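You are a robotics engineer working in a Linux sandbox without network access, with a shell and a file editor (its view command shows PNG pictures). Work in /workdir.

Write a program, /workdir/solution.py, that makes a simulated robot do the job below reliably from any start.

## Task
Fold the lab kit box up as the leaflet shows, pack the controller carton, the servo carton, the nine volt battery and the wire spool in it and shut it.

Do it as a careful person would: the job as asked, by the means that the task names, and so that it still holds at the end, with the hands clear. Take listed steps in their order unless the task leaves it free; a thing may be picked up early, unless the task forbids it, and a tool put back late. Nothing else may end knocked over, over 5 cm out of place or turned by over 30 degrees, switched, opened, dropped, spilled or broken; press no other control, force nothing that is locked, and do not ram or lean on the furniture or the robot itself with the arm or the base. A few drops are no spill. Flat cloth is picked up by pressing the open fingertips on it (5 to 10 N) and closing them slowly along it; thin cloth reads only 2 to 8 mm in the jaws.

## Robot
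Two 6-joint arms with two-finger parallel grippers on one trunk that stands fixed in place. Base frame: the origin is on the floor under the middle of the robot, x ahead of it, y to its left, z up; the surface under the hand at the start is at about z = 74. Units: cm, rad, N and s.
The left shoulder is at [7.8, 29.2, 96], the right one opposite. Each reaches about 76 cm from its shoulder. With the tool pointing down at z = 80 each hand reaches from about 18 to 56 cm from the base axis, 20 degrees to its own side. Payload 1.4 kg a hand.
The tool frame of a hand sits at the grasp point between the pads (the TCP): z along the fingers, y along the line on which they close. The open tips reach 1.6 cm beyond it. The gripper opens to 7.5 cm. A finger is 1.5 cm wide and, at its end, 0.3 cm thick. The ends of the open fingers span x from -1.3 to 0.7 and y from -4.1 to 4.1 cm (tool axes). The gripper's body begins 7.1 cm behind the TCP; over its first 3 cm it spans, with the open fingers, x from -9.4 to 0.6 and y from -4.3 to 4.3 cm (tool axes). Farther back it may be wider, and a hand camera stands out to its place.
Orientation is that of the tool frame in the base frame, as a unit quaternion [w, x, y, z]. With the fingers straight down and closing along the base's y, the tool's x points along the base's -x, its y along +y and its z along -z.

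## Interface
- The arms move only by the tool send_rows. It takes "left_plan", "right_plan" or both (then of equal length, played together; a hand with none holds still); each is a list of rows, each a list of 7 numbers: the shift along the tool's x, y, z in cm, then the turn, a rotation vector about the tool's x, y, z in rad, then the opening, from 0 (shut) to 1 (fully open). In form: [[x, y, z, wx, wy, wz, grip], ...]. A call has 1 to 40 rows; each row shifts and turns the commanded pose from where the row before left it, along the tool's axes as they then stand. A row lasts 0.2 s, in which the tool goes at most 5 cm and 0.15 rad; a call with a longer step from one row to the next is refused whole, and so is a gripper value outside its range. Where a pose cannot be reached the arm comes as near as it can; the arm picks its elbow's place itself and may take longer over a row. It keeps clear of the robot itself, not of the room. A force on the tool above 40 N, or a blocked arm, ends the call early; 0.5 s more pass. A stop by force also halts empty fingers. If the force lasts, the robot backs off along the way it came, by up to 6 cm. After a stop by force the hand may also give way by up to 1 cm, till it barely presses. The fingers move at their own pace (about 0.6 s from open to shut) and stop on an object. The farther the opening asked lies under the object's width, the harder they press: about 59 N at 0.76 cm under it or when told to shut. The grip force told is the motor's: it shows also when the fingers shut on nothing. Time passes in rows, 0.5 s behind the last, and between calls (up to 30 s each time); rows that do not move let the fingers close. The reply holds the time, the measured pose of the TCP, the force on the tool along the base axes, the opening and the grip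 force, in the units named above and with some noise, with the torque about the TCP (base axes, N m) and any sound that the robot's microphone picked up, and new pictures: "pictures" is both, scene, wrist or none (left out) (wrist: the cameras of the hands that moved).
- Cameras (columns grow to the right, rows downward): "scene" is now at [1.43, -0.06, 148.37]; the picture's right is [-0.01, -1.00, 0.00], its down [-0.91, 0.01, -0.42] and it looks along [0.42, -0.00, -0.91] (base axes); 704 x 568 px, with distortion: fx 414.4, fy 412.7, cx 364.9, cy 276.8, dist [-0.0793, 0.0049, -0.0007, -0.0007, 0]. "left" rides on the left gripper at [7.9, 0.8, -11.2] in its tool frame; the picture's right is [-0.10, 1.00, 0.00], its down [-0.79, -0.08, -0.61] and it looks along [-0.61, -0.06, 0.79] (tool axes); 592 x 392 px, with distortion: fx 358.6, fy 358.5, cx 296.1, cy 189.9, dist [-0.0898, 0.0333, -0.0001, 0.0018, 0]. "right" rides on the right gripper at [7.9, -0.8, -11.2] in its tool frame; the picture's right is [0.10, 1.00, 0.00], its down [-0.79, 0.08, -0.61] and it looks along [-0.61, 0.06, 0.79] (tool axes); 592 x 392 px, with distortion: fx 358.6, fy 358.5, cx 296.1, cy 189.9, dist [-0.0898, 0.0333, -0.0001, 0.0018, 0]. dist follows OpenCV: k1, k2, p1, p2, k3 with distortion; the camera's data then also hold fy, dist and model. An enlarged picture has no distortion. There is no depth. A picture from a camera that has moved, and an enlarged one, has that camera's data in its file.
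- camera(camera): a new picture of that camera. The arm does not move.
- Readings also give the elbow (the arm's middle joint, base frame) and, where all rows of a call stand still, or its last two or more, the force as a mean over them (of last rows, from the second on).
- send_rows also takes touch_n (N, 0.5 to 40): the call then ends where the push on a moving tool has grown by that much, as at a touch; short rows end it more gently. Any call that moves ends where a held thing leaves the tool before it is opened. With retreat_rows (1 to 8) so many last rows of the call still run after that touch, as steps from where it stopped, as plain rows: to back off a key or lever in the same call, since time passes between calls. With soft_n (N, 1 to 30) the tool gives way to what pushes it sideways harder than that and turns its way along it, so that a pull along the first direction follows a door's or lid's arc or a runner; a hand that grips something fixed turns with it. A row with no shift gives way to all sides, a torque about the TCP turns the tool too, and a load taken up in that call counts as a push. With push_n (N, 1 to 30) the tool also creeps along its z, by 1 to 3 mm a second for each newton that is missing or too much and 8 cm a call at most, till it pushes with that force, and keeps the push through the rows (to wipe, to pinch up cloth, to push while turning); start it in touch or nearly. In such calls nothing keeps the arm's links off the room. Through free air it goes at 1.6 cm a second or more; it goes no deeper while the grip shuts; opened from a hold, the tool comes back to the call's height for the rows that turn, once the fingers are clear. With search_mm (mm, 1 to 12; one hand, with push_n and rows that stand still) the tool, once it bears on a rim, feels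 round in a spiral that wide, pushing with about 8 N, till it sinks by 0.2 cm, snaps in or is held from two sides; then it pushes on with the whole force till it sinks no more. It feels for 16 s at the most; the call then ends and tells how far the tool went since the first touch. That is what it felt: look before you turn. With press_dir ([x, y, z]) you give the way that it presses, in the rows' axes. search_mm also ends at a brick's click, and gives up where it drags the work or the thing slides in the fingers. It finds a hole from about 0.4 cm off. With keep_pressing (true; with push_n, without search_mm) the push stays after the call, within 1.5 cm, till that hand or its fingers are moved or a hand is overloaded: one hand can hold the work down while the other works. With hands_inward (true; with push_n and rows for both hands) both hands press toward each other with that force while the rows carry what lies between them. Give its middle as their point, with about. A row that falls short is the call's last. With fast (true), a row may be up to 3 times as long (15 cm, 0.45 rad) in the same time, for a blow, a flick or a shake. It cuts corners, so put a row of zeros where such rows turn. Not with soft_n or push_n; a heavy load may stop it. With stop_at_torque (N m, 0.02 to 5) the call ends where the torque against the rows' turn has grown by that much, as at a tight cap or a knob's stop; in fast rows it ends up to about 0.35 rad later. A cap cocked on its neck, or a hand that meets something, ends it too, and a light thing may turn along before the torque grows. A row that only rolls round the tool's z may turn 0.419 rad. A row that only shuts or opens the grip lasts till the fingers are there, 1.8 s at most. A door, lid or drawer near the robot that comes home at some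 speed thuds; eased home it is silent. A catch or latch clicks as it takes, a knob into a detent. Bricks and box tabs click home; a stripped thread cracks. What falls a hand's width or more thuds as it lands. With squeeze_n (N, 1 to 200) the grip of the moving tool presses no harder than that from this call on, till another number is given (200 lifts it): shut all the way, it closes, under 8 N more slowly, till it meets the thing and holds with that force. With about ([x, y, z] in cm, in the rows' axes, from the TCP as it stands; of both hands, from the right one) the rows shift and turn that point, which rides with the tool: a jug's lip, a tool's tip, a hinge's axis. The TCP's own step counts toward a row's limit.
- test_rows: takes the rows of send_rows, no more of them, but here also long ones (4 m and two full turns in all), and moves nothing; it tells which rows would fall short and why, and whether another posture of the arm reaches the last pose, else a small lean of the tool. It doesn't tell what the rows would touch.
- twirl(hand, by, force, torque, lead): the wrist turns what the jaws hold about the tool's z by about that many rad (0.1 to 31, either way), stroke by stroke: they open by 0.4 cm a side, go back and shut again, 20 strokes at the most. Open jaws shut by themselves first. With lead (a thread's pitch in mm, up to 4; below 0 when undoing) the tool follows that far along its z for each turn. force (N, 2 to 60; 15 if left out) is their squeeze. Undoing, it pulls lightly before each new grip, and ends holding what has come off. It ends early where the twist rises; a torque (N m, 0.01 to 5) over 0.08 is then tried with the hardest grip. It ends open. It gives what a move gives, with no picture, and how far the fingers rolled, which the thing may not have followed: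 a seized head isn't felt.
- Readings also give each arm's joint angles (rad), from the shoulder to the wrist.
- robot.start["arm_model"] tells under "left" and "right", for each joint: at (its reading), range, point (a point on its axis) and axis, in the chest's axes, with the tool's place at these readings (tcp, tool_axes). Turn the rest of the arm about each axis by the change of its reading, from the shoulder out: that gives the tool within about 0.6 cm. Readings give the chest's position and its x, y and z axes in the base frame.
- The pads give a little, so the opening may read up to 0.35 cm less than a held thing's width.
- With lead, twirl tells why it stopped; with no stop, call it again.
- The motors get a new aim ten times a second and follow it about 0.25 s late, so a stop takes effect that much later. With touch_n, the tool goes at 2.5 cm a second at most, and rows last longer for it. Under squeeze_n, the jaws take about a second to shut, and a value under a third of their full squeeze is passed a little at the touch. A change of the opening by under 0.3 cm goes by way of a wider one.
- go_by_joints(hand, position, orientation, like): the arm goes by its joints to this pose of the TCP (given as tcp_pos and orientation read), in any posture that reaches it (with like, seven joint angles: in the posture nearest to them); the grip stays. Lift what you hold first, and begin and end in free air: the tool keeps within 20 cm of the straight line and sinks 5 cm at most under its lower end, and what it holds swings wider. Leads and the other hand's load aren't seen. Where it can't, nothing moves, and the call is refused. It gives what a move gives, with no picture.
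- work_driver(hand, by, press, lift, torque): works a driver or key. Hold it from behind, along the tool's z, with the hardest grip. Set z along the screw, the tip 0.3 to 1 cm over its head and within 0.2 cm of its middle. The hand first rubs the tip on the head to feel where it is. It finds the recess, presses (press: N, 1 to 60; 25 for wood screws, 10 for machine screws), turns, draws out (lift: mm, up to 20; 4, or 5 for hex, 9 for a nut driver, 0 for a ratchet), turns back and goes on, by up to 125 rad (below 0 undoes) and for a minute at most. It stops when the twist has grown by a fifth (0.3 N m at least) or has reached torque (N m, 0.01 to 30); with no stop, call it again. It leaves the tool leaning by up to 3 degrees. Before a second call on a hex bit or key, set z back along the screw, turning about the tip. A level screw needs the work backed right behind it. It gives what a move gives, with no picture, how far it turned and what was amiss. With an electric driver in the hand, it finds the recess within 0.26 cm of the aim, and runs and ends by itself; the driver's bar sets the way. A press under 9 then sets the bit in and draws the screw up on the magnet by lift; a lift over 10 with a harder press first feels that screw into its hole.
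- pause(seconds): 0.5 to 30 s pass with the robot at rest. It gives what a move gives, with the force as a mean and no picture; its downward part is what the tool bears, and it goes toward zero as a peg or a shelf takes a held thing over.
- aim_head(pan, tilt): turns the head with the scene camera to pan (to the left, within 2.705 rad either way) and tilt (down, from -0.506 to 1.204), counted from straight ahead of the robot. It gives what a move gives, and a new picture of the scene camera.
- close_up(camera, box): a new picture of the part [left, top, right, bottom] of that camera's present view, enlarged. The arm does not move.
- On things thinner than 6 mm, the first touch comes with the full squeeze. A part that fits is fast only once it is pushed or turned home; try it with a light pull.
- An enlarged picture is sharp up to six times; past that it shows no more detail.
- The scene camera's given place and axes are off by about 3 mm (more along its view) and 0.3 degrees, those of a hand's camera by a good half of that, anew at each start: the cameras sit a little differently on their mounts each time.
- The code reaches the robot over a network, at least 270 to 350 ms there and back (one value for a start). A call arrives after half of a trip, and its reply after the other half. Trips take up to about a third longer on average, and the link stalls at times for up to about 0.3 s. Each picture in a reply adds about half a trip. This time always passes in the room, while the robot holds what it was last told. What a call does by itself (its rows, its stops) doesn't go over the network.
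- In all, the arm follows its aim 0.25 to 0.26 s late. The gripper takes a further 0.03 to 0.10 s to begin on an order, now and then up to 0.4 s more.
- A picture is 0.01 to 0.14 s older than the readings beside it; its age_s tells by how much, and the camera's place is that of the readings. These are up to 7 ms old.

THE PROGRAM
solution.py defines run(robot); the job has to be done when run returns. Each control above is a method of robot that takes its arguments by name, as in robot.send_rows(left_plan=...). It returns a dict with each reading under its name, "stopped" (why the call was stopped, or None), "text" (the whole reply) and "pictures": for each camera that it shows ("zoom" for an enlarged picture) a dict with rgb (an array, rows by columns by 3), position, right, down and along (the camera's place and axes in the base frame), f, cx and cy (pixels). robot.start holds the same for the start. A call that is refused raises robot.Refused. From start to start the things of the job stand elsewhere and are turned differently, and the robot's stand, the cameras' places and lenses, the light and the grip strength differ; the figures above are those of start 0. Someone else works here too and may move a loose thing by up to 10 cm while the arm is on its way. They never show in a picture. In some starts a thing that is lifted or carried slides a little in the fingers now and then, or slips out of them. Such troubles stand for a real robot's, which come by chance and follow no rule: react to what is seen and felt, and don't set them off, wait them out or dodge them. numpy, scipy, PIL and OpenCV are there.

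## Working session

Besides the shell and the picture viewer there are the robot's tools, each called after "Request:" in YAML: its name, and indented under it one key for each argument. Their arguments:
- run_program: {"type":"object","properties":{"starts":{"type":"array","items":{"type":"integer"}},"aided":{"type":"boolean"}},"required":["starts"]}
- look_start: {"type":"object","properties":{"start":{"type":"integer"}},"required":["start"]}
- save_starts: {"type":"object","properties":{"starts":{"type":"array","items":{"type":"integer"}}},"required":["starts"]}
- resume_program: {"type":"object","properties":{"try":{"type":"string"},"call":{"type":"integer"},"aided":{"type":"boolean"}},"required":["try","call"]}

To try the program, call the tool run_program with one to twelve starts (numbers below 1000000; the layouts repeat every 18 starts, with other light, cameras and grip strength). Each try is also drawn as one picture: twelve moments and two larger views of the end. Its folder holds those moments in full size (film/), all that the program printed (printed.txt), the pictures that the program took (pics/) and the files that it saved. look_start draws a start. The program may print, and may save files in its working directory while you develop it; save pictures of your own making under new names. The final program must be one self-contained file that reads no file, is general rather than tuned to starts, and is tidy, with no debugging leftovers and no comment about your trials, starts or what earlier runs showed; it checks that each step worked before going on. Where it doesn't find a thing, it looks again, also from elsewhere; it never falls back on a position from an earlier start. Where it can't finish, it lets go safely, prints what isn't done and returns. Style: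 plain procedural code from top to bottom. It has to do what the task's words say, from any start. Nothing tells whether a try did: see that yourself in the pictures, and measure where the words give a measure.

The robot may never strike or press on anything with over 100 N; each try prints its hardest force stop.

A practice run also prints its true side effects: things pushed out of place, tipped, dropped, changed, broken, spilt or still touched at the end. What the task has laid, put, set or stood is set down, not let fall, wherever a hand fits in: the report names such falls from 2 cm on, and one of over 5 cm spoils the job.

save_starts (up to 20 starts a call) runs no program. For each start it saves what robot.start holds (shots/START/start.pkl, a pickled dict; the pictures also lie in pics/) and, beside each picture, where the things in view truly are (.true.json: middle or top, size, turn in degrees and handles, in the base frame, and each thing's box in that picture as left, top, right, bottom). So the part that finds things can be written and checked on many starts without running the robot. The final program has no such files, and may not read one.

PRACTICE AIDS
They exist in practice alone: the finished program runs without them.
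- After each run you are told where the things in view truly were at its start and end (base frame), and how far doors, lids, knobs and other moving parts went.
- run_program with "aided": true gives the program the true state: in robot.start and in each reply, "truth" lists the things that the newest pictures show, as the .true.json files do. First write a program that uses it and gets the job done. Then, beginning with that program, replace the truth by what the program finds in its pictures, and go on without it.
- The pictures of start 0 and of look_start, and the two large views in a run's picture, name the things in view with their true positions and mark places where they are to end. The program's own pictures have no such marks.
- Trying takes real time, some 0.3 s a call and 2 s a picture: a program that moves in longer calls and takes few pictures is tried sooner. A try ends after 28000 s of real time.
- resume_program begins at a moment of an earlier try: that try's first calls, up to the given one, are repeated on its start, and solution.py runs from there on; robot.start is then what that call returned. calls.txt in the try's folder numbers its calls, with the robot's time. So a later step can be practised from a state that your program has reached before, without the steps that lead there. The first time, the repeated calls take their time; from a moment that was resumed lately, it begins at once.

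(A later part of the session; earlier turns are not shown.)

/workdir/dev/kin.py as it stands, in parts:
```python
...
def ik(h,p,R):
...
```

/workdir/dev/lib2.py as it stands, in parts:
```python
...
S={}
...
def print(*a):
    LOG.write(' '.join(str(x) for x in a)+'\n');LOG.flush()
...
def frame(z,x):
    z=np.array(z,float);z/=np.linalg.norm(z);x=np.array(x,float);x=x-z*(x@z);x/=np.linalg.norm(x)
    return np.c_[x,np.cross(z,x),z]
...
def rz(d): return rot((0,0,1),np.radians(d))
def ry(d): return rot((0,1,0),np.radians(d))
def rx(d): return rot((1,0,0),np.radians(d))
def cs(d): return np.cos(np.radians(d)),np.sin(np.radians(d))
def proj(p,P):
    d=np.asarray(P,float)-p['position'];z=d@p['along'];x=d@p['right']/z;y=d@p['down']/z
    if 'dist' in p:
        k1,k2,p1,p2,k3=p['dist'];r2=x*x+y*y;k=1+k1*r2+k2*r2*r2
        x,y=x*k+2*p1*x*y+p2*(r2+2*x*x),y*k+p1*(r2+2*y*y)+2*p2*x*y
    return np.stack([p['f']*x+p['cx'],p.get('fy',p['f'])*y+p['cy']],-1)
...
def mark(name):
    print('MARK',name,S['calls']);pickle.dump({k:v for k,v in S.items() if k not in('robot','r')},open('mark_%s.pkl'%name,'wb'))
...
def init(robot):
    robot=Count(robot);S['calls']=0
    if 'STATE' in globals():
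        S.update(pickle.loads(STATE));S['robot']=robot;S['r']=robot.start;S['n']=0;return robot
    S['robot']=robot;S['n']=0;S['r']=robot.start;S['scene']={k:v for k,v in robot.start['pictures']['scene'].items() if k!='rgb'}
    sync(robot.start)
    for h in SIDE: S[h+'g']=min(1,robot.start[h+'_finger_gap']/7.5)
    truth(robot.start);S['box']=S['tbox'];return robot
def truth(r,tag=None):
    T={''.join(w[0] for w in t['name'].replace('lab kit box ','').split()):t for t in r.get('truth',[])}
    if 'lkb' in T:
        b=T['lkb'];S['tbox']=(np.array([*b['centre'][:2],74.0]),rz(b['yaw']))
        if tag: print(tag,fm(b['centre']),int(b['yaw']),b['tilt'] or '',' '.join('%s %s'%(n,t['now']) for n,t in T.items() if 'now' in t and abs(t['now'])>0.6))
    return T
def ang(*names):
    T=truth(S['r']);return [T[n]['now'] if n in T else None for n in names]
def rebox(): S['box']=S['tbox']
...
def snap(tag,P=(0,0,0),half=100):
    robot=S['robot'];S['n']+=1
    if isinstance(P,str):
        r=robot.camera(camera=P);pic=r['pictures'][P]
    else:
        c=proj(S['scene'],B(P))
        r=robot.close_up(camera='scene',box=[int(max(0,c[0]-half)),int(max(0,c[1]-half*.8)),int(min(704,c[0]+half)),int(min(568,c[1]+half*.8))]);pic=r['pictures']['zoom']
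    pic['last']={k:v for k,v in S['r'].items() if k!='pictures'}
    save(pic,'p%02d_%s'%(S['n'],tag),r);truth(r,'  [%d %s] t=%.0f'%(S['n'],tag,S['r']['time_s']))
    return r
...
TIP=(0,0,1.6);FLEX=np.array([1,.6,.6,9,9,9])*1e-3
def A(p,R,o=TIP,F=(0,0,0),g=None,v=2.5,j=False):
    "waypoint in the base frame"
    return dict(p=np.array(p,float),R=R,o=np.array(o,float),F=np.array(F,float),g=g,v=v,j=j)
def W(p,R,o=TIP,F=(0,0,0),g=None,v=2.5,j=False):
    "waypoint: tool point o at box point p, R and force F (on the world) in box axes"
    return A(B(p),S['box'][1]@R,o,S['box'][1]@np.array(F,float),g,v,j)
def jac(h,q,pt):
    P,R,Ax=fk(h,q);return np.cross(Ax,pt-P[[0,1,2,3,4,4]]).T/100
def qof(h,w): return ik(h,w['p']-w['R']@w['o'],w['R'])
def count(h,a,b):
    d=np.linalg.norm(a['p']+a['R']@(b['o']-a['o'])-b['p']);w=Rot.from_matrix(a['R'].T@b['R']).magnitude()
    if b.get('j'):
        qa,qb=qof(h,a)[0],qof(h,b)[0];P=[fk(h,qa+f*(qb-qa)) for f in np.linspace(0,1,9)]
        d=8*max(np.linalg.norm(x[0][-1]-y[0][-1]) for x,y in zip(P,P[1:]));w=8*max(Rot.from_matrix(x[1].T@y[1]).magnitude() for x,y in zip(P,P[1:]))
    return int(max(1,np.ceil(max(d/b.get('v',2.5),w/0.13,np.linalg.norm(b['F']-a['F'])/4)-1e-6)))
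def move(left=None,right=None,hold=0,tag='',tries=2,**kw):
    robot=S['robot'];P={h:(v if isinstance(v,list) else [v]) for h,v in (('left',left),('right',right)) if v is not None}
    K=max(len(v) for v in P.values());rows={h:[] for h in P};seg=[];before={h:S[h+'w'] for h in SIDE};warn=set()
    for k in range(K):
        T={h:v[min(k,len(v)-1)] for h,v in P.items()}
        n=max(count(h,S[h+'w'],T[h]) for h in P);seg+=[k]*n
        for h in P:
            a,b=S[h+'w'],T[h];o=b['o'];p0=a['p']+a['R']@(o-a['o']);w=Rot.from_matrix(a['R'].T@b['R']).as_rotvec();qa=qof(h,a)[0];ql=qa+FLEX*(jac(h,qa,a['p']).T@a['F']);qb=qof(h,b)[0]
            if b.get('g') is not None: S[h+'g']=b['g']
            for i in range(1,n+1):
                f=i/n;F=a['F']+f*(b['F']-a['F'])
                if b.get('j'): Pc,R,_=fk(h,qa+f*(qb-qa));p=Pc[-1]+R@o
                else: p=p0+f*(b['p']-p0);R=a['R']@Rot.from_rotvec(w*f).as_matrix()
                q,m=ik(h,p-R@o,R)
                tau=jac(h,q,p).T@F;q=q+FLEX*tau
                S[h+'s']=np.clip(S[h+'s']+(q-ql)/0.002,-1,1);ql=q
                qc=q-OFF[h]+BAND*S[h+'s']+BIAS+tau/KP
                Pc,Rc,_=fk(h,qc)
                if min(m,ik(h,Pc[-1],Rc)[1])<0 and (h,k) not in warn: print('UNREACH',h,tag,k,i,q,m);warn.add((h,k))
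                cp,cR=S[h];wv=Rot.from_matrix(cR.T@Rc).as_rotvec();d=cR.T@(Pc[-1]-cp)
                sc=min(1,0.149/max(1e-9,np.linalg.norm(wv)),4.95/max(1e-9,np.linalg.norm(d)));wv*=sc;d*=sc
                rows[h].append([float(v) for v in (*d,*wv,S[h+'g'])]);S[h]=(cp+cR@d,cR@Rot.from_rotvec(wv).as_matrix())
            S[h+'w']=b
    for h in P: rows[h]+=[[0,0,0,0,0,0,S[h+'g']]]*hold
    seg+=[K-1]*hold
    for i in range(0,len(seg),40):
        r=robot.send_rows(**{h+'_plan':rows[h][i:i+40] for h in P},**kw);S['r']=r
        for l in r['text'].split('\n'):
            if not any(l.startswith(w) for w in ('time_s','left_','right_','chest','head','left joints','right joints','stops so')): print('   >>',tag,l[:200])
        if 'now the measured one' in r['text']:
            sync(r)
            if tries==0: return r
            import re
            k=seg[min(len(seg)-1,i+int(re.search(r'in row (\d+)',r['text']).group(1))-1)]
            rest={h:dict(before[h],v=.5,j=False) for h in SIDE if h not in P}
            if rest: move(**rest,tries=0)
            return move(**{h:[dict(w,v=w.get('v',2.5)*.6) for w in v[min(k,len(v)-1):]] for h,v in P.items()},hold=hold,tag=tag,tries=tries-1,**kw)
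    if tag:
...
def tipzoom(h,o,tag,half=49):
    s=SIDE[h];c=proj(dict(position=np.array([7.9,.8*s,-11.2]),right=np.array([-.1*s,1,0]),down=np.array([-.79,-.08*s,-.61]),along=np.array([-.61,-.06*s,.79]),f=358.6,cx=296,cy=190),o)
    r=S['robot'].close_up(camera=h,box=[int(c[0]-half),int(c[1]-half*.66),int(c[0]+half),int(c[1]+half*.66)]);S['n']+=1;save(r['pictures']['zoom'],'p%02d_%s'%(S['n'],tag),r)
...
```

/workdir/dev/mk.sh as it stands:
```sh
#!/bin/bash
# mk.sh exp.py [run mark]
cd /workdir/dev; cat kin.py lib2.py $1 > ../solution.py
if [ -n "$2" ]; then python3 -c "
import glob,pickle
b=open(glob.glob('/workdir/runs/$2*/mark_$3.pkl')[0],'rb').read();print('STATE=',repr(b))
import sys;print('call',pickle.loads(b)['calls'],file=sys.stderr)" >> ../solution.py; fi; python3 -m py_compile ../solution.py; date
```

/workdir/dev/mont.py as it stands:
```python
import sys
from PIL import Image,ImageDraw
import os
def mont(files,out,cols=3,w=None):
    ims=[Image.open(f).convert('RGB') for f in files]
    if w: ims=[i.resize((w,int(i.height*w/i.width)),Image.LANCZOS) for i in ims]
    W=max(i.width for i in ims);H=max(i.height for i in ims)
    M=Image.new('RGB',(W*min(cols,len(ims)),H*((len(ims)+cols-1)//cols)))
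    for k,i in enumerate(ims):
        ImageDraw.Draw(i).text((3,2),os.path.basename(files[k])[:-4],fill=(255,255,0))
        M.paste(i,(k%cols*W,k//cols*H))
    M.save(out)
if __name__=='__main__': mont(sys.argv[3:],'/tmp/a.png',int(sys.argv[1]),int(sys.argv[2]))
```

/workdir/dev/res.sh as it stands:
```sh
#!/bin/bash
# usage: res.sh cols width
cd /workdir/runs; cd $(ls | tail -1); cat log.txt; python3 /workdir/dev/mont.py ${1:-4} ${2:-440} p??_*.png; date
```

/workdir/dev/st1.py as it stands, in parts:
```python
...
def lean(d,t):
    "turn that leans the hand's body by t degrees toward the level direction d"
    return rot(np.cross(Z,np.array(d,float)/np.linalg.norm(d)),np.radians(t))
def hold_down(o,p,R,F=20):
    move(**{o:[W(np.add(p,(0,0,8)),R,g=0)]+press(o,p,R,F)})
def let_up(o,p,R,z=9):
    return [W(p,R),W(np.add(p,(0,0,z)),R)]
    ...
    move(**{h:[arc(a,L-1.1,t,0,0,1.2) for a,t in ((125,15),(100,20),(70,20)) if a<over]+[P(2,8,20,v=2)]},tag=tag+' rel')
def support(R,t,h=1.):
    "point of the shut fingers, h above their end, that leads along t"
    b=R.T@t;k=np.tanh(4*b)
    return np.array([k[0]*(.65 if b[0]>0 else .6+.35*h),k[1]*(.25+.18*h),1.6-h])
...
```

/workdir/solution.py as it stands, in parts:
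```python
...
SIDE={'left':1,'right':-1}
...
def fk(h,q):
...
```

```bash
cd /workdir/dev; python3 - <<'EOF'
s=open('lib2.py').read()
s=s.replace("def count(h,a,b):",'''HAND=np.array([[0,0,1,.7],[-1,0,-1.5,1.4],[-2.5,0,-4.5,2.6],[-1,2.7,-8.6,1.6],[-1,-2.7,-8.6,1.6],[-7.8,2.7,-8.6,1.6],[-7.8,-2.7,-8.6,1.6],[-4.4,0,-10,4.2],[-4.4,0,-16.6,4.2],[3,0,-11,2.5],[8.5,0,-12,3]])
def balls(h,q):
    P,R,_=fk(h,q);return np.r_[np.c_[P[-1]+HAND[:,:3]@R.T,HAND[:,3]],[[*(P[3]+f*(P[2]-P[3])),4.2] for f in (0,.25,.5,.75,1)]]
def plate(b): return (np.hypot(np.maximum(b[:,0]-16.5,0),np.maximum(b[:,2]-85,0))-b[:,3]).min()
def apart(a,b): return (np.linalg.norm(a[:,None,:3]-b[None,:,:3],axis=2)-a[:,None,3]-b[None,:,3]).min()
def count(h,a,b):''')
s=s.replace("    K=max(len(v)","    Q={h:[] for h in P};K=max(len(v)")
s=s.replace("                tau=jac(h,q,p).T@F;","                Q[h].append(q);tau=jac(h,q,p).T@F;")
s=s.replace("    seg+=[K-1]*hold\n","""    if DRY:
        Bs={h:[balls(h,q) for q in Q.get(h,[qof(h,S[h+'w'])[0]]*len(seg))] for h in SIDE}
        pl=[min(plate(Bs[h][i]) for h in P) for i in range(len(seg))];ap=[apart(a,b) for a,b in zip(*Bs.values())];lo=min(min(b[2:,2]-b[2:,3]) for h in P for b in Bs[h])-74
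        if min(pl)<.5 or min(ap)<1.5 or lo<2.3: print('CLEAR',tag,'plate %.1f (%d) apart %.1f (%d) low %.1f'%(min(pl),seg[np.argmin(pl)],min(ap),seg[np.argmin(ap)],lo))
        S['r']['time_s']+=.2*(len(seg)+hold)+.9;S['tbox']=S['box'];return S['r']
    seg+=[K-1]*hold
""")
s=s.replace("S={}\n","S={};DRY=False\n")
s=s.replace("    robot=S['robot'];S['n']+=1\n","    if DRY: return\n    robot=S['robot'];S['n']+=1\n")
s=s.replace("def ang(*names):\n    T=truth(S['r']);return [T[n]['now'] if n in T else None for n in names]","def ang(*names):\n    truth(S['r']);return [90 if DRY else S['ang'].get(n,0) for n in names]")
s=s.replace("    if 'lkb' in T:","    S.setdefault('ang',{}).update({n:t['now'] for n,t in T.items() if 'now' in t});S.setdefault('T',{}).update(T)\n    if 'lkb' in T:")
s=s.replace("        if 'now the measured one' in r['text']:","        if 'out of reach' in r['text']: print('ABORT');snap('abort');raise SystemExit\n        if 'now the measured one' in r['text']:")
open('lib2.py','w').write(s)
EOF
cat > dry.py <<'EOF'
import sys,pickle,os
os.chdir('/tmp');g={'__name__':'x'};exec(open('/workdir/solution.py').read(),g);g['DRY']=True
class R:
    Refused=Exception
    start=pickle.load(open('/workdir/shots/17/start.pkl','rb'))
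import json
R.start['truth']=[]
T=json.load(open('/workdir/shots/17/pics/000_scene.true.json'));T=T if isinstance(T,list) else T.get('things',T)
R.start['truth']=T if 'STATE' not in g else [t for t in T if 'lab kit' not in t['name']]
g['run'](R());print(open('/tmp/log.txt').read(),'time',g['S']['r']['time_s'])
EOF
python3 -c "
import json;T=json.load(open('/workdir/shots/17/pics/000_scene.true.json'));print(type(T));print(str(T)[:1500])"
```

```text
<class 'dict'>
{'time_s': 0.0, 'things': [{'name': 'lab kit box', 'centre': [42.3, 5.2, 74.1], 'size': [19.3, 15.3, 0.3], 'yaw': -85.0, 'tilt': 0, 'foot_top_z': [74.0, 74.3], 'box': [309, 215, 407, 281]}, {'name': 'controller carton', 'centre': [34.1, 37.4, 75.0], 'size': [7.5, 5.2, 2.0], 'yaw': 147.0, 'tilt': 0, 'foot_top_z': [74.0, 76.0], 'box': [171, 248, 218, 293]}, {'name': 'lab kit box inside', 'top': [42.5, 5.3, 74.3], 'size': [16.6, 11.6], 'yaw': -85.0}, {'name': 'servo carton', 'centre': [45.9, 29.2, 75.0], 'size': [5.6, 3.8, 2.0], 'yaw': 92.0, 'tilt': 0, 'foot_top_z': [74.0, 76.0], 'box': [230, 213, 261, 234]}, {'name': 'nine volt battery', 'centre': [34.3, -15.4, 74.8], 'size': [4.8, 2.6, 1.7], 'yaw': 24.0, 'tilt': 0, 'foot_top_z': [74.0, 75.7], 'box': [449, 276, 471, 302]}, {'name': 'wire spool', 'centre': [43.7, -24.8, 75.0], 'size': [4.8, 4.8, 2.0], 'yaw': -83.0, 'tilt': 0, 'foot_top_z': [74.0, 76.0], 'box': [492, 237, 518, 262]}, {'name': 'lab kit box right front ear', 'centre': [33.2, -7.9, 74.1], 'handles': [[30.9, -7.7, 74.1]], 'moves': 'turns', 'axis': [-0.09, 1.0, 0.0], 'pivot': [36.1, -7.7, 74.1], 'now': -0.0, 'shut_open': [90.0, 0.0], 'box': [409, 279, 434, 308]}, {'name': 'lab kit box right side', 'centre': [43.4, -7.0, 74.1], 'moves': 'turns', 'axis': [-1.0, -0.09, 0.0], 'pivot': [43.2, -4.4, 74.1], 'now':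 0.0, 'shut_open': [90.0, 0.0], 'box': [404, 216, 433, 280]}, {'name': 'lab kit box front wall', 'centre': [32.0, 4.3, 74.1], 'moves': 'turns', 'axis': [-0.09, 1.0,
```

```bash
cd /workdir/dev; python3 - <<'EOF'
s=open('st1.py').read()
s=s[:s.index('def support(')]
s+='''
def az(a): return frame([0,0,-1],[*cs(a),0])
def away(h): return A((30,36*SIDE[h],90),lean((0,SIDE[h],0),10)@az(180),v=4.5,j=True,g=0)
def shift(h,name,to):
    t=S['T'][name];p=np.array([*t['centre'][:2],74.25]);to=np.array([*to,74.25])
    R=max((az(t['yaw']+k) for k in (0,180)),key=lambda R:ik(h,p,R)[1])
    move(**{h:[A(p+8*Z,R,g=1,j=True,v=4),A(p,R,v=1.5)]});move(**{h:[A(p,R,g=0)]},hold=4,tag='grip '+name,squeeze_n=25)
    move(**{h:[A(p+3*Z,R),A(to+3*Z,az(180)),A(to,az(180),v=1)]});move(**{h:[A(to,az(180),g=1)]*4+[A(to+8*Z,az(180))]},squeeze_n=200)
def drag(h,p,R,poses):
    p=np.array(p,float);out=np.array([np.sign(p[0])*.3,0,0])
    move(**{h:[W(p+out+6*Z,R,g=.4,j=True,v=4),W(p+out,R,v=1.2),W(p,R,g=0)]},hold=4,tag='take')
    for c,yaw in poses:
        S['box']=(np.array([*c,74.]),rz(yaw));move(**{h:W(p+.1*Z,R,v=1.2)},hold=2,tag='drag')
    move(**{h:[W(p,R,g=.35)]*4+[W(p+6*Z,R)]},tag='drop');rebox()
def ear(h,s,e,flip,skew,tilt,over=135,wait=20):
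    c=np.array([9.65*s,7.31*e,0]);tag='lr'[s>0]+'fb'[e>0]+'e';M=lambda a:ry(3*s)@rz(s*e*a)
    R=lean((0,-e,0),tilt)@az(90*e*flip)
    def P(a,b,g,dz=0,v=1): return W(c+M(a)@(0,3.5*e,2.4)+dz*Z,M(b)@R,g=g,v=v)
    move(**{h:[dict(P(-3,skew,.45,6,4),j=True),P(-3,skew,.45,v=1.5),P(skew/2,skew,.2),P(skew/2,skew,.2),P(skew,skew,0)]},hold=3,tag=tag+' in')
    move(**{h:[P(a,a,0) for a in range(45,over+1,15)]},hold=wait,tag=tag)
    move(**{h:[P(a,a,0) for a in range(over-15,89,-15)]+[P(85,85,.3)]*3+[P(85,85,.3,6,2)]},tag=tag+' rel')
def front(h,o,hp,HR,R0):
    def P(v,z,t,F=(0,0),g=0,sp=.8): return W((0,v,z),lean((0,-1,0),t)@R0,(0,(3.75*g+.2)*np.sign(R0[1,1]),1.6),(0,*F),g=g,v=sp)
    def a1(a,r,t,Fr,Ft,sp=.8): x,n=cs(a);return P(-7.65-r*x,r*n+.14-.14*x,t,(Fr*x+Ft*n,-Fr*n+Ft*x),0,sp)
    def a2(a,F,t,g,r=4.2): x,n=cs(a);return P(-7.3+r*n-.5*x*(a<90),5.5+r*x,t,(F*x,-F*n),g,.6)
    L=11.15
    move(**{h:[dict(P(-20,7,5,sp=4),j=True),P(-20,1.2,5,sp=2),P(-20,0,5,(0,-2),sp=.35),P(-18.8,0,5,(5,-2.5),sp=.4)]},tag='in')
    move(**{h:[a1(0,L,5,8,-2),a1(3,L,5,8,.7,.3),a1(15,L,5,8,2.5,.4),a1(26,L,5,8,2.5,.4)]},hold=8,tag='lift');snap('lift')
    move(**{h:[a1(22,L+.3,5,0,0,1),P(-20.1,1.2,10,sp=1),P(-19.9,.1,15,(0,-1))]},tag='out')
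    move(**{h:[P(-18.6,.1,20,(2,0),sp=.5),a1(8,L-.6,30,2,2),a1(25,L-1,35,1,2),a1(45,L-1.3,35,0,2)]},tag='45');snap('f45')
    move(**{h:[a1(a,L-1.4,35,0,2) for a in (60,75,88)]},tag='90');snap('f90');mark('f90')
    move(**{h:[a2(20,6,35,0),a2(45,6,30,0)]},tag='r45')
    move(**{h:[a2(70,5,15,0),a2(90,4.5,5,0)]},tag='r90');snap('r90');mark('r90')
    move(**{h:[a2(90,4.5,5,.2),a2(90,4.5,5,.4),a2(90,4.5,5,.6),a2(90,4.5,5,.75),a2(110,4,0,.7),a2(130,4,0,.58)]},tag='r130');snap('r130')
    move(**{h:[a2(145,3,0,.46),a2(160,2,0,.33)]},tag='r160')
    move(**{h:[a2(170,0,0,.22),P(-6.85,1.4,0,g=.15),P(-6.85,1.4,0,g=.07)]},hold=4,tag='home')
    move(**{h:[P(-5.9,1.4,0,g=.3)]*3+[P(-5.9,8,0,g=.3,sp=2)]},tag='free')
'''
open('st2.py','w').write(s)
EOF
cat st2.py - > e13.py <<'EOF'
def run(robot):
    robot=init(robot);truth(robot.start)
    S['T'].setdefault('nvb',dict(centre=[34.3,-15.4],yaw=24));S['T'].setdefault('ws',dict(centre=[43.7,-24.8],yaw=0))
    shift('right','nvb',(28,-43));shift('right','ws',(38,-43));move(right=away('right'))
    drag('left',(-9.65,-3,2.6),rx(15)@D,[((38,4),-135),((37,4),-180)]);mark('turned')
    HR=lean((.6,1,0),22)@az(20);hp=np.array((0,4,.28));hold_down('right',hp,HR,15)
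    ear('left',-1,-1,-1,0,0);ear('left',1,-1,1,0,0,) if 0 else ear('left',1,-1,-1,20,0)
    move(right=let_up('right',hp,HR));rebox()
    HL=lean((.4,-1,0),22)@az(-20);hl=np.array((0,-3,.28));move(right=away('right'),left=W(hl+9*Z,HL,g=0,j=True));hold_down('left',hl,HL,15)
    ear('right',-1,1,-1,0,10);ear('right',1,1,-1,20,0)
    move(left=let_up('left',hl,HL));rebox();snap('ears',half=75);mark('ears')
    if min(ang('lfe','rfe'))<55: return
    HR=lean((.5,1,0),28)@az(10);move(left=away('left'),right=W(hp+9*Z,HR,g=0,j=True));hold_down('right',hp,HR,24)
    front('left','right',hp,HR,az(0))
    move(right=let_up('right',hp,HR));rebox();snap('front',half=75);mark('front')
EOF
sed -i "s/T.get('things',T)/T['things']/" dry.py; ./mk.sh e13.py 022 sides; python3 dry.py
```

```text
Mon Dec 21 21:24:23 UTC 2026
MARK turned 26
CLEAR  plate 7.1 (2) apart -0.3 (0) low 4.1
UNREACH left lfe 0 2 [0.27 0.77 1.58 0.84 1.56 2.07] -0.007394921448191205
UNREACH left lfe 1 1 [0.36 0.65 1.78 0.76 1.55 2.81] -0.7476137894512576
UNREACH left lfe 2 1 [0.42 0.64 1.8  0.75 1.55 3.12] -1.0625483428554752
UNREACH left lfe 3 1 [ 0.47  0.65  1.78  0.76  1.55 -2.85] -0.7853253481188944
UNREACH left lfe 4 1 [ 0.52  0.68  1.73  0.78  1.54 -2.54] -0.4756425680921099
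UNREACH left lfe 5 1 [ 0.56  0.72  1.65  0.81  1.54 -2.24] -0.17624032114440924
CLEAR lfe plate 17.7 (2) apart -2.9 (6) low 5.9
UNREACH left lfe rel 1 1 [ 0.57  0.74  1.62  0.83  1.54 -2.14] -0.07920623674230187
UNREACH left lfe rel 2 1 [ 0.53  0.69  1.71  0.79  1.54 -2.43] -0.3744985061374426
UNREACH left lfe rel 3 1 [ 0.49  0.65  1.77  0.76  1.55 -2.74] -0.6809149362963058
UNREACH left lfe rel 4 1 [ 0.49  0.65  1.77  0.76  1.55 -2.74] -0.6809149362963058
UNREACH left lfe rel 5 1 [ 0.49  0.65  1.77  0.76  1.55 -2.74] -0.6809149362963058
UNREACH left lfe rel 6 1 [ 0.49  0.61  1.75  0.83  1.55 -2.74] -0.6809149362963058
CLEAR lfe rel plate 17.7 (1) apart -2.2 (0) low 6.1
UNREACH left rfe in 0 1 [ 0.49  0.53  1.7   0.95  1.55 -2.61] -0.5541860982037243
CLEAR rfe plate 3.9 (4) apart 0.5 (6) low 6.0
CLEAR rfe rel plate 3.9 (2) apart 0.5 (0) low 6.1
UNREACH right lbe 0 1 [0.49 0.99 1.15 1.15 1.69 2.18] -0.12017498339922472
UNREACH right lbe 1 1 [0.56 0.93 1.26 1.17 1.57 3.  ] -0.9356057077718067
UNREACH right lbe 2 1 [ 0.58  0.93  1.26  1.17  1.52 -3.  ] -0.9433979690285028
UNREACH right lbe 3 1 [ 0.61  0.94  1.24  1.16  1.47 -2.72] -0.6593128362557055
UNREACH right lbe 4 1 [ 0.63  0.96  1.2   1.16  1.43 -2.44] -0.37638441954850066
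UNREACH right lbe 5 1 [ 0.65  0.98  1.15  1.15  1.39 -2.16] -0.09588694506349738
CLEAR lbe plate 19.8 (2) apart -1.3 (6) low 6.3
UNREACH right lbe rel 1 1 [ 0.65  0.99  1.13  1.14  1.38 -2.06] -0.0031607337612729047
UNREACH right lbe rel 2 1 [ 0.64  0.96  1.19  1.15  1.41 -2.34] -0.28252294072728246
UNREACH right lbe rel 3 1 [ 0.62  0.94  1.23  1.16  1.45 -2.62] -0.564511076718841
UNREACH right lbe rel 4 1 [ 0.62  0.94  1.23  1.16  1.45 -2.62] -0.564511076718841
UNREACH right lbe rel 5 1 [ 0.62  0.94  1.23  1.16  1.45 -2.62] -0.564511076718841
UNREACH right lbe rel 6 1 [ 0.62  0.91  1.21  1.22  1.45 -2.62] -0.564511076718841
CLEAR lbe rel plate 19.8 (1) apart -1.3 (0) low 6.4
UNREACH right rbe in 0 1 [ 0.62  0.85  1.16  1.33  1.46 -2.49] -0.4339739350269687
CLEAR rbe plate 3.9 (3) apart 0.3 (6) low 6.0
CLEAR rbe rel plate 3.9 (2) apart 0.3 (0) low 6.1
MARK ears 26
MARK f90 26
MARK r90 26
MARK front 26
 time 185.40000000000003call 26
```

```bash
cd /workdir/dev; cat st2.py - > e13.py <<'EOF'
def run(robot):
    robot=init(robot);truth(robot.start)
    S['T'].setdefault('nvb',dict(centre=[34.3,-15.4],yaw=24));S['T'].setdefault('ws',dict(centre=[43.7,-24.8],yaw=0))
    shift('right','nvb',(28,-43));shift('right','ws',(38,-43));move(right=away('right'))
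    drag('left',(-9.65,-3,2.6),rx(15)@D,[((38,4),-135),((37,4),-180)]);mark('turned')
    HR=lean((.3,1,0),22)@az(20);hp=np.array((0,10.5,.28));hold_down('right',hp,HR,15)
    ear('left',-1,-1,1,0,0);ear('left',1,-1,-1,20,0)
    move(right=let_up('right',hp,HR));rebox()
    HL=lean((.3,-1,0),22)@az(-20);hl=np.array((0,-11,.28));move(right=away('right'),left=W(hl+9*Z,HL,g=0,j=True));hold_down('left',hl,HL,15)
    ear('right',-1,1,1,0,0);ear('right',1,1,-1,20,0)
    move(left=let_up('left',hl,HL));rebox();snap('ears',half=75);mark('ears')
    if min(ang('lfe','rfe'))<55: return
    HR=lean((.3,1,0),28)@az(10);hp=np.array((0,3,.28));move(left=away('left'),right=W(hp+9*Z,HR,g=0,j=True));hold_down('right',hp,HR,24)
    front('left','right',hp,HR,az(0))
    move(right=let_up('right',hp,HR));rebox();snap('front',half=75);mark('front')
EOF
./mk.sh e13.py 022 sides; python3 dry.py
```

```text
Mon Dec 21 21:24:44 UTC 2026
MARK turned 26
MARK ears 26
MARK f90 26
MARK r90 26
MARK front 26
 time 170.0call 26
```

Request:
resume_program:
  try: "022_start17"
  call: 26
  aided: true

```text
start 17: the program ran to its end; ended at 272 s after 55 calls; force stops 0; side effects: none; picture: runs/024_start17/film.png
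truly, at the start (base frame, cm): lab kit box middle [42.3, 5.2, 74.1], turned -85.0 degrees; controller carton middle [34.1, 37.4, 75.0], turned 147.0 degrees; lab kit box inside top [42.5, 5.3, 74.3], turned -85.0 degrees; servo carton middle [45.9, 29.2, 75.0], turned 92.0 degrees; nine volt battery middle [34.3, -15.4, 74.8], turned 24.0 degrees; wire spool middle [43.7, -24.8, 75.0], turned -83.0 degrees; lab kit box right front ear middle [33.2, -7.9, 74.1], turned to -0.0 degrees (shut 90.0, open 0.0); lab kit box right side middle [43.4, -7.0, 74.1], turned to 0.0 degrees (shut 90.0, open 0.0); lab kit box front wall middle [32.0, 4.3, 74.1], turned to -0.0 degrees (shut 90.0, open 0.0); lab kit box wall top middle [29.0, 4.0, 74.1], turned to -0.0 degrees (shut 90.0, open 0.0); lab kit box inner wall middle [26.1, 3.8, 74.1], turned to -0.0 degrees (shut 90.0, open 0.0); lab kit box right back ear middle [53.6, -6.1, 74.1], turned to 0.0 degrees (shut 90.0, open 0.0); lab kit box left front ear middle [31.0, 16.6, 74.1], turned to -0.0 degrees (shut 90.0, open 0.0); lab kit box back wall middle [52.6, 6.2, 74.1], turned to -0.0 degrees (shut 90.0, open 0.0); lab kit box left side middle [41.2, 17.5, 74.1], turned to 0.0 degrees (shut 90.0, open 0.0); lab kit box right lid wing middle [63.7, -4.1, 74.1], turned to 0.0 degrees (shut 90.0, open 0.0)
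truly, at the end (base frame, cm): lab kit box middle [36.7, 4.2, 74.1], turned 179.0 degrees; controller carton middle [34.1, 37.4, 75.0], turned 147.0 degrees; lab kit box inside top [36.7, 4.0, 74.3], turned 179.0 degrees; servo carton middle [45.9, 29.2, 75.0], turned 92.0 degrees; lab kit box left front ear middle [44.0, 12.3, 77.2], turned to 73.5 degrees (shut 90.0, open 0.0); lab kit box right front ear middle [29.5, 12.2, 77.2], turned to 77.6 degrees (shut 90.0, open 0.0); lab kit box front wall middle [36.8, 14.5, 74.2], turned to 0.9 degrees (shut 90.0, open 0.0); lab kit box right back ear middle [29.4, -3.6, 77.2], turned to 78.7 degrees (shut 90.0, open 0.0); lab kit box wall top middle [36.8, 17.5, 74.2], turned to -0.1 degrees (shut 90.0, open 0.0); lab kit box left back ear middle [43.9, -4.1, 77.2], turned to 72.5 degrees (shut 90.0, open 0.0); lab kit box back wall middle [36.6, -6.1, 74.2], turned to 0.0 degrees (shut 90.0, open 0.0); lab kit box inner wall middle [36.8, 20.5, 74.3], turned to 0.1 degrees (shut 90.0, open 0.0); lab kit box right side middle [26.6, 4.3, 76.8], turned to 81.2 degrees (shut 90.0, open 0.0); lab kit box left side middle [46.7, 4.1, 76.8], turned to 81.3 degrees (shut 90.0, open 0.0); lab kit box lid middle [36.5, -15.9, 74.2], turned to -0.1 degrees (shut 90.0, open 0.0); lab kit box right lid wing middle [25.2, -16.1, 74.2], turned to 0.1 degrees (shut 90.0, open 0.0)
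truly, parts that move: lab kit box right front ear turns from 90 (shut) to 0 (open) degrees: -0 at the start, -1 to 134.3 on the way, 77.6 at the end; lab kit box right side turns from 90 (shut) to 0 (open) degrees: 0 at the start, 0 to 87.7 on the way, 81.2 at the end; lab kit box front wall turns from 90 (shut) to 0 (open) degrees: -0 at the start, -0.1 to 14.7 on the way, 0.9 at the end; lab kit box wall top turns from 90 (shut) to 0 (open) degrees: -0 at the start, -0.1 to 14 on the way, -0.1 at the end; lab kit box inner wall turns from 90 (shut) to 0 (open) degrees: -0 at the start, -0 to 12.8 on the way, 0.1 at the end; lab kit box right back ear turns from 90 (shut) to 0 (open) degrees: 0 at the start, -1 to 136.1 on the way, 78.7 at the end; lab kit box left front ear turns from 90 (shut) to 0 (open) degrees: -0 at the start, -0.8 to 127.9 on the way, 73.5 at the end; lab kit box back wall turns from 90 (shut) to 0 (open) degrees: -0 at the start, -0.2 to 0.6 on the way, 0 at the end
```

```bash
/workdir/dev/res.sh 4 440
```

```text
grip nvb r (19.1,-6.3,-0.0) e(0.1,-0.0,-0.3) F(0,-2,1) g2.6 | (39.9,3.8,74.1) -88  ls 82.9 rfe -1.0 rs 81.4 lbe -0.9 lfe -0.8 rbe -1.0
grip ws r (28.5,2.8,0.1) e(-0.2,-0.0,-0.2) F(0,-0,1) g4.7 | (39.9,3.8,74.1) -88  ls 82.9 lbe -0.9 lfe -0.8 rs 81.4 rbe -1.0 rfe -1.0
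take l (-9.8,-3.0,2.8) e(-0.1,0.0,0.2) F(-2,-2,2) g0.2 | (39.9,3.9,74.2) -88  ls 89.9 lfe -0.8 lbe -0.9 rs 81.2 rfe -0.9 rbe -1.0
drag l (-9.7,-3.0,2.8) e(-0.0,0.0,0.1) F(2,-3,1) g0.2 | (38.0,3.9,74.2) -134  ls 89.4 lfe -0.8 lbe -0.8 rs 80.8 rfe -0.9 rbe -1.0
drag l (-9.6,-3.0,2.7) e(0.0,0.0,0.0) F(4,-2,-0) g0.2 | (37.1,4.1,74.2) -179  ls 89.9 lfe -0.8 lbe -0.8 rs 80.6 rfe -0.9
drop l (-9.6,-2.9,8.5) e(0.1,0.1,-0.1) F(4,-3,-2) g2.6 | (37.1,4.1,74.2) -179  ls 82.9 lfe -0.8 lbe -0.8 rs 80.6 rfe -0.9
MARK turned 39
lfe in l (-9.9,-10.8,2.7) e(-0.1,0.0,0.3) F(-2,2,1) g0.2 | (37.1,4.1,74.1) -179  rbe -0.9 lbe -0.8 ls 86.9
lfe l (-7.3,-5.3,2.9) e(-0.0,-0.5,0.4) F(-4,1,1) g0.2 | (37.1,4.1,74.1) -179  lfe 127.9 ls 85.1 rbe -0.9 lbe -0.8
lfe rel l (-6.3,-7.8,8.5) e(0.0,-0.2,-0.1) F(-2,1,-2) g2.2 | (37.1,4.1,74.1) -179  lfe 73.7 rbe -0.9 lbe -0.8 ls 83.1
rfe in l (8.7,-10.9,2.5) e(0.1,-0.3,0.0) F(3,-1,1) g0.2 | (36.9,4.2,74.2) -179 1 rfe 20.4 rbe -0.9 lbe -0.8 rs 87.3
rfe l (7.4,-4.8,2.4) e(0.1,0.0,-0.2) F(2,-2,-0) g0.2 | (37.0,4.2,74.1) -179  rfe 134.3 rs 86.3 rbe -0.9 lbe -0.8
rfe rel l (6.2,-7.8,8.6) e(-0.1,-0.1,0.0) F(1,0,-1) g2.2 | (37.0,4.2,74.1) -179  rfe 77.7 rbe -0.9 lbe -0.8 rs 81.7
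lbe in r (-9.8,10.5,2.6) e(-0.0,-0.3,0.2) F(1,1,0) g0.2 | (37.0,4.2,74.2) -179  rfe 77.7 lfe 73.6 ls 87.3
lbe r (-6.9,5.5,2.8) e(0.4,0.7,0.3) F(-2,-1,1) g0.3 | (36.6,4.2,74.1) 179  lbe 125.4 ls 82.4 rfe 77.6 lfe 73.6 rs 81.7
lbe rel r (-6.2,7.8,8.4) e(0.1,0.2,-0.2) F(5,3,-1) g2.2 | (36.6,4.2,74.2) 179  lbe 72.6 rfe 77.6 lfe 73.6 ls 81.3 rs 81.7
rbe in r (9.0,10.8,2.9) e(0.4,0.2,0.4) F(4,2,5) g0.2 | (36.6,4.2,74.1) 179  rbe 22.2 wt 0.9 rfe 77.6 lfe 73.5 rs 87.7
rbe r (7.7,4.5,3.2) e(0.4,-0.3,0.6) F(2,3,4) g0.2 | (36.6,4.2,74.1) 179  rbe 136.1 wt 0.9 rs 87.6 rfe 77.6 lfe 73.5 lbe 72.5 ls 81.3
rbe rel r (6.4,7.4,8.5) e(0.1,-0.2,-0.1) F(0,-0,-3) g2.2 | (36.6,4.2,74.2) 179  wt 0.9 rbe 78.8 rfe 77.6 lfe 73.5 rs 81.3 lbe 72.5 ls 81.3
  [1 ears] t=224 (36.6,4.2,74.2) 179  rbe 78.8 wt 0.9 rfe 77.6 rs 81.3 lfe 73.5 lbe 72.5
MARK ears 61
in l (-0.3,-18.5,-0.1) e(-0.3,0.3,-0.1) F(4,-7,3) g0.0 | (36.6,4.2,74.1) 179  wt 0.9 rbe 78.8 lbe 72.5 rs 81.3 ls 81.3 lfe 73.5 rfe 77.6
lift l (-0.3,-17.0,5.0) e(-0.3,0.7,0.1) F(1,-7,-1) g0.0 | (36.6,4.2,74.1) 179  iw 12.8 wt 14.0 rbe 78.8 lbe 72.5 fw 14.7 rs 81.3 ls 81.3 lfe 73.5 rfe 77.6
  [2 lift] t=240 (36.6,4.2,74.1) 179  iw 12.8 wt 14.0 rbe 78.8 lbe 72.5 fw 14.7 rs 81.3 ls 81.3 lfe 73.5 rfe 77.6
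out l (-0.1,-20.1,-0.0) e(-0.1,-0.2,-0.1) F(-0,0,1) g0.0 | (36.6,4.2,74.1) 179  rbe 78.8 lbe 72.5 fw 0.9 rs 81.3 ls 81.3 rfe 77.6 lfe 73.5
45 l (-0.1,-13.9,7.7) e(-0.1,0.7,0.7) F(0,-0,-1) g0.0 | (36.6,4.2,74.1) 179  rbe 78.8 lbe 72.5 fw 0.9 rs 81.2 ls 81.3 lfe 73.5 rfe 77.6
  [3 f45] t=247 (36.6,4.2,74.1) 179  rbe 78.8 lbe 72.5 fw 0.9 rs 81.2 ls 81.3 lfe 73.5 rfe 77.6
90 l (-0.2,-7.2,10.4) e(-0.2,0.8,0.5) F(-1,-0,-2) g0.0 | (36.6,4.2,74.1) 179  rbe 78.7 lbe 72.5 rs 81.2 lfe 73.5 rfe 77.6 ls 81.3 fw 0.9
  [4 f90] t=251 (36.6,4.2,74.1) 179  rbe 78.7 lbe 72.5 rs 81.2 lfe 73.5 rfe 77.6 ls 81.3 fw 0.9
MARK f90 71
r45 l (-0.1,-3.8,8.1) e(-0.1,0.9,-0.4) F(3,-1,0) g0.0 | (36.6,4.2,74.1) 179  rbe 78.7 lbe 72.5 lfe 73.5 rfe 77.6 rs 81.2 fw 0.9 ls 81.3
r90 l (0.1,-3.8,4.5) e(0.1,-0.7,-1.0) F(5,-3,-0) g0.0 | (36.6,4.2,74.1) 179  rbe 78.7 fw 0.9 rfe 77.6 lfe 73.5 lbe 72.5 rs 81.2 ls 81.3
  [5 r90] t=257 (36.6,4.2,74.1) 179  rbe 78.7 fw 0.9 rfe 77.6 lfe 73.5 lbe 72.5 rs 81.2 ls 81.3
MARK r90 74
r130 l (0.4,-6.1,2.0) e(0.4,-2.0,-0.8) F(-0,0,2) g4.4 | (36.6,4.2,74.1) 179  fw 0.9 rfe 77.6 lfe 73.5 rbe 78.7 lbe 72.5 rs 81.2 ls 81.3
  [6 r130] t=261 (36.6,4.2,74.1) 179  fw 0.9 rfe 77.6 lfe 73.5 rbe 78.7 lbe 72.5 rs 81.2 ls 81.3
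r160 l (0.2,-7.4,1.1) e(0.2,-1.6,-0.5) F(-2,1,0) g2.5 | (36.6,4.2,74.1) 179  fw 0.9 rfe 77.6 lfe 73.5 rbe 78.7 lbe 72.5 rs 81.2 ls 81.3
home l (0.0,-7.1,1.3) e(0.0,-0.2,-0.1) F(2,-2,-0) g0.4 | (36.6,4.2,74.1) 179  fw 0.9 lfe 73.5 rfe 77.6 rbe 78.7 lbe 72.5 rs 81.2 ls 81.3
free l (0.0,-6.0,8.0) e(0.0,-0.1,-0.0) F(2,-0,-2) g2.3 | (36.6,4.2,74.1) 179  rbe 78.7 lbe 72.5 lfe 73.5 rfe 77.6 fw 0.9 rs 81.2 ls 81.3
  [7 front] t=272 (36.7,4.2,74.1) 179  lfe 73.5 rfe 77.6 fw 0.9 rbe 78.7 lbe 72.5 rs 81.2 ls 81.3
MARK front 81
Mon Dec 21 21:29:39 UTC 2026
```

View /tmp/a.png

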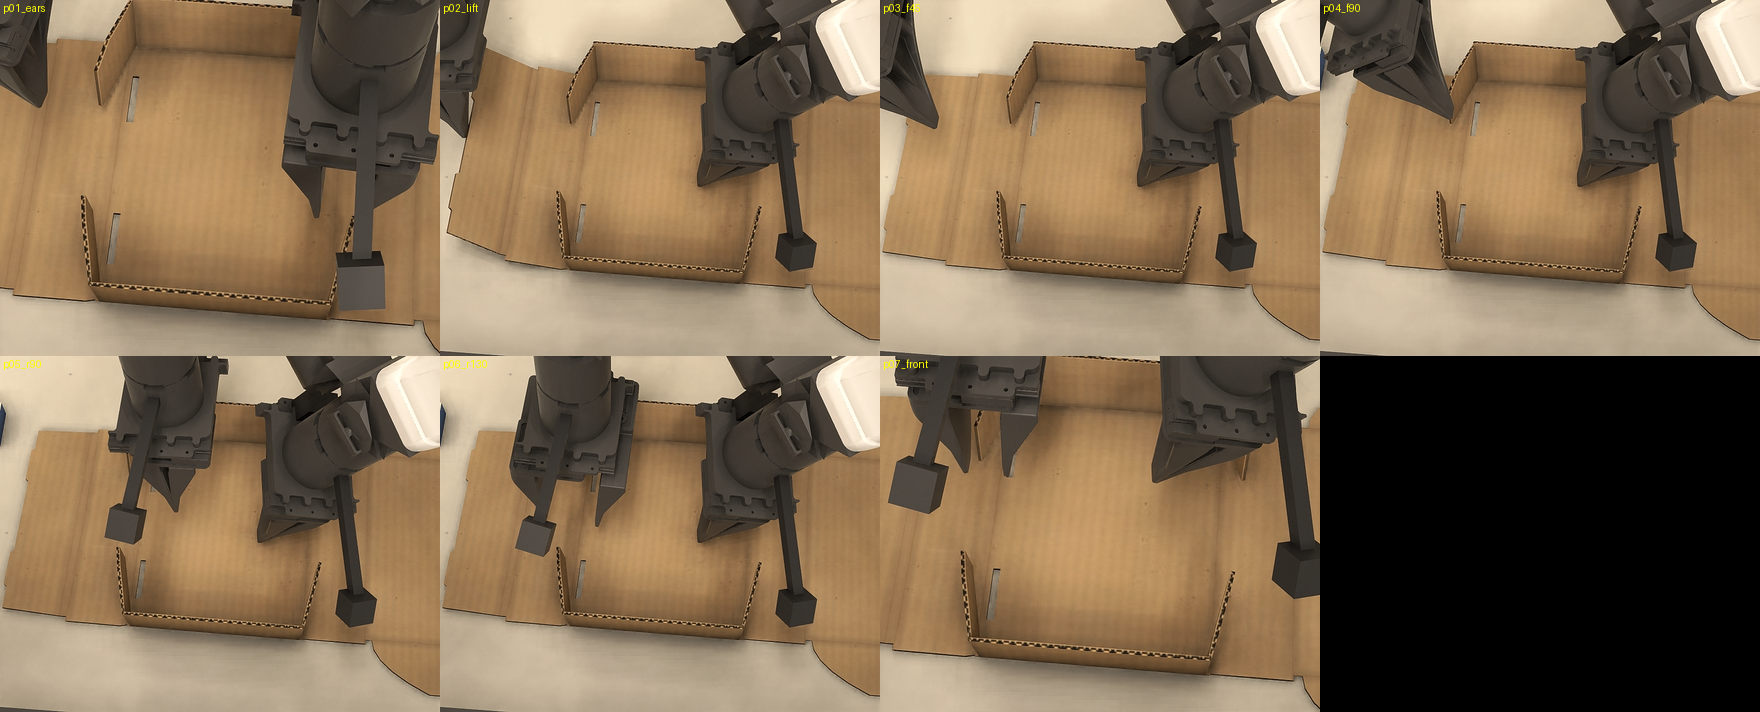

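```bash
cd /workdir/dev; python3 - <<'EOF'
s=open('st2.py').read()
a=s.index("    move(**{h:[a1(0,L,5,8,-2)");b=s.index("    move(**{h:[a1(a,L-1.4")
s=s[:a]+'''    move(**{h:[a1(0,L,5,7,-2),a1(3,L,5,7,.7,.3),a1(10,L,5,7,2,.4)]},tag='lift');tipzoom(h,TIP,'lift',70)
    move(**{h:[a1(16,L-.1,25,6,2,.4)]},tag='lean');tipzoom(h,TIP,'lean',70)
    move(**{h:[a1(20,L-.2,50,6,2,.4)]},tag='lean2');tipzoom(h,TIP,'lean2',70)
    move(**{h:[a1(20,L-1.5,50,4,2,.4)]},tag='under');tipzoom(h,TIP,'under',70)
    move(**{h:[a1(30,L-2,50,1,2),a1(45,L-2,45,0,2)]},tag='45');snap('f45')
    if ang('fw')[0]<20: return
'''+s[b:]
open('st2.py','w').write(s)
s=open('lib2.py').read()
s=s.replace("    s=SIDE[h];c=proj(","    if DRY: return\n    s=SIDE[h];c=proj(")
s=s.replace("' '.join('%s %s'%(n,t['now']) for n,t in T.items() if 'now' in t and abs(t['now'])>0.6))","' '.join('%s %s'%(n,t['now']) for n,t in T.items() if 'now' in t and abs(t['now']-S.setdefault('shown',{}).get(n,0))>1.1))\n        if tag: S['shown'].update({n:t['now'] for n,t in T.items() if 'now' in t and abs(t['now']-S['shown'].get(n,0))>1.1})")
open('lib2.py','w').write(s)
EOF
cat st2.py - > e14.py <<'EOF'
def run(robot):
    robot=init(robot);truth(robot.start)
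    HR=lean((.3,1,0),28)@az(10);hp=np.array((0,3,.28));move(left=away('left'),right=W(hp+9*Z,HR,g=0,j=True));hold_down('right',hp,HR,24)
    front('left','right',hp,HR,az(0))
    move(right=let_up('right',hp,HR));rebox();snap('front',half=75);mark('front')
EOF
./mk.sh e14.py 024 ears; python3 dry.py
```

```text
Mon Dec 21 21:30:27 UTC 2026
MARK f90 61
MARK r90 61
MARK front 61
 time 39.6call 61
```

Request:
resume_program:
  try: "024_start17"
  call: 61
  aided: true

```text
start 17: the program ran to its end; ended at 270 s after 25 calls; force stops 0; side effects: kit box inner is still touched; picture: runs/025_start17/film.png
truly, at the start (base frame, cm): lab kit box middle [42.3, 5.2, 74.1], turned -85.0 degrees; controller carton middle [34.1, 37.4, 75.0], turned 147.0 degrees; lab kit box inside top [42.5, 5.3, 74.3], turned -85.0 degrees; servo carton middle [45.9, 29.2, 75.0], turned 92.0 degrees; nine volt battery middle [34.3, -15.4, 74.8], turned 24.0 degrees; wire spool middle [43.7, -24.8, 75.0], turned -83.0 degrees; lab kit box right front ear middle [33.2, -7.9, 74.1], turned to -0.0 degrees (shut 90.0, open 0.0); lab kit box right side middle [43.4, -7.0, 74.1], turned to 0.0 degrees (shut 90.0, open 0.0); lab kit box front wall middle [32.0, 4.3, 74.1], turned to -0.0 degrees (shut 90.0, open 0.0); lab kit box wall top middle [29.0, 4.0, 74.1], turned to -0.0 degrees (shut 90.0, open 0.0); lab kit box inner wall middle [26.1, 3.8, 74.1], turned to -0.0 degrees (shut 90.0, open 0.0); lab kit box right back ear middle [53.6, -6.1, 74.1], turned to 0.0 degrees (shut 90.0, open 0.0); lab kit box left front ear middle [31.0, 16.6, 74.1], turned to -0.0 degrees (shut 90.0, open 0.0); lab kit box back wall middle [52.6, 6.2, 74.1], turned to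 -0.0 degrees (shut 90.0, open 0.0); lab kit box left side middle [41.2, 17.5, 74.1], turned to 0.0 degrees (shut 90.0, open 0.0); lab kit box right lid wing middle [63.7, -4.1, 74.1], turned to 0.0 degrees (shut 90.0, open 0.0)
truly, at the end (base frame, cm): lab kit box middle [36.8, 4.0, 74.1], turned -179.0 degrees; controller carton middle [34.1, 37.4, 75.0], turned 147.0 degrees; lab kit box inside top [36.8, 3.8, 74.3], turned -179.0 degrees; servo carton middle [45.9, 29.2, 75.0], turned 92.0 degrees; lab kit box inner wall middle [36.8, 10.8, 81.7], turned to 29.8 degrees (shut 90.0, open 0.0); lab kit box wall top middle [36.7, 12.8, 79.6], turned to 31.7 degrees (shut 90.0, open 0.0); lab kit box front wall middle [36.7, 12.3, 76.7], turned to 76.4 degrees (shut 90.0, open 0.0); lab kit box left front ear middle [43.8, 11.5, 77.1], turned to 87.2 degrees (shut 90.0, open 0.0); lab kit box right front ear middle [29.7, 11.4, 77.2], turned to 87.1 degrees (shut 90.0, open 0.0); lab kit box right back ear middle [29.8, -4.0, 77.2], turned to 77.9 degrees (shut 90.0, open 0.0); lab kit box left back ear middle [44.1, -4.1, 77.1], turned to 72.9 degrees (shut 90.0, open 0.0); lab kit box back wall middle [37.0, -6.3, 74.1], turned to 0.0 degrees (shut 90.0, open 0.0); lab kit box right side middle [26.8, 3.9, 76.8], turned to 82.5 degrees (shut 90.0, open 0.0); lab kit box left side middle [46.8, 4.1, 76.8], turned to 83.2 degrees (shut 90.0, open 0.0); lab kit box lid middle [37.1, -16.1, 74.2], turned to -0.0 degrees (shut 90.0, open 0.0); lab kit box right lid wing middle [25.9, -16.6, 74.2], turned to 0.1 degrees (shut 90.0, open 0.0)
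truly, parts that move: lab kit box right front ear turns from 90 (shut) to 0 (open) degrees: -0 at the start, -1 to 134.6 on the way, 87.1 at the end; lab kit box right side turns from 90 (shut) to 0 (open) degrees: 0 at the start, 0 to 87.6 on the way, 82.5 at the end; lab kit box front wall turns from 90 (shut) to 0 (open) degrees: -0 at the start, -0.1 to 93.4 on the way, 76.4 at the end; lab kit box wall top turns from 90 (shut) to 0 (open) degrees: -0 at the start, -0 to 52.5 on the way, 31.7 at the end; lab kit box inner wall turns from 90 (shut) to 0 (open) degrees: -0 at the start, -0 to 56 on the way, 29.8 at the end; lab kit box right back ear turns from 90 (shut) to 0 (open) degrees: 0 at the start, -1 to 134.8 on the way, 77.9 at the end; lab kit box left front ear turns from 90 (shut) to 0 (open) degrees: -0 at the start, -0.8 to 126.8 on the way, 87.2 at the end; lab kit box back wall turns from 90 (shut) to 0 (open) degrees: -0 at the start, -0.2 to 0.7 on the way, 0 at the end
```

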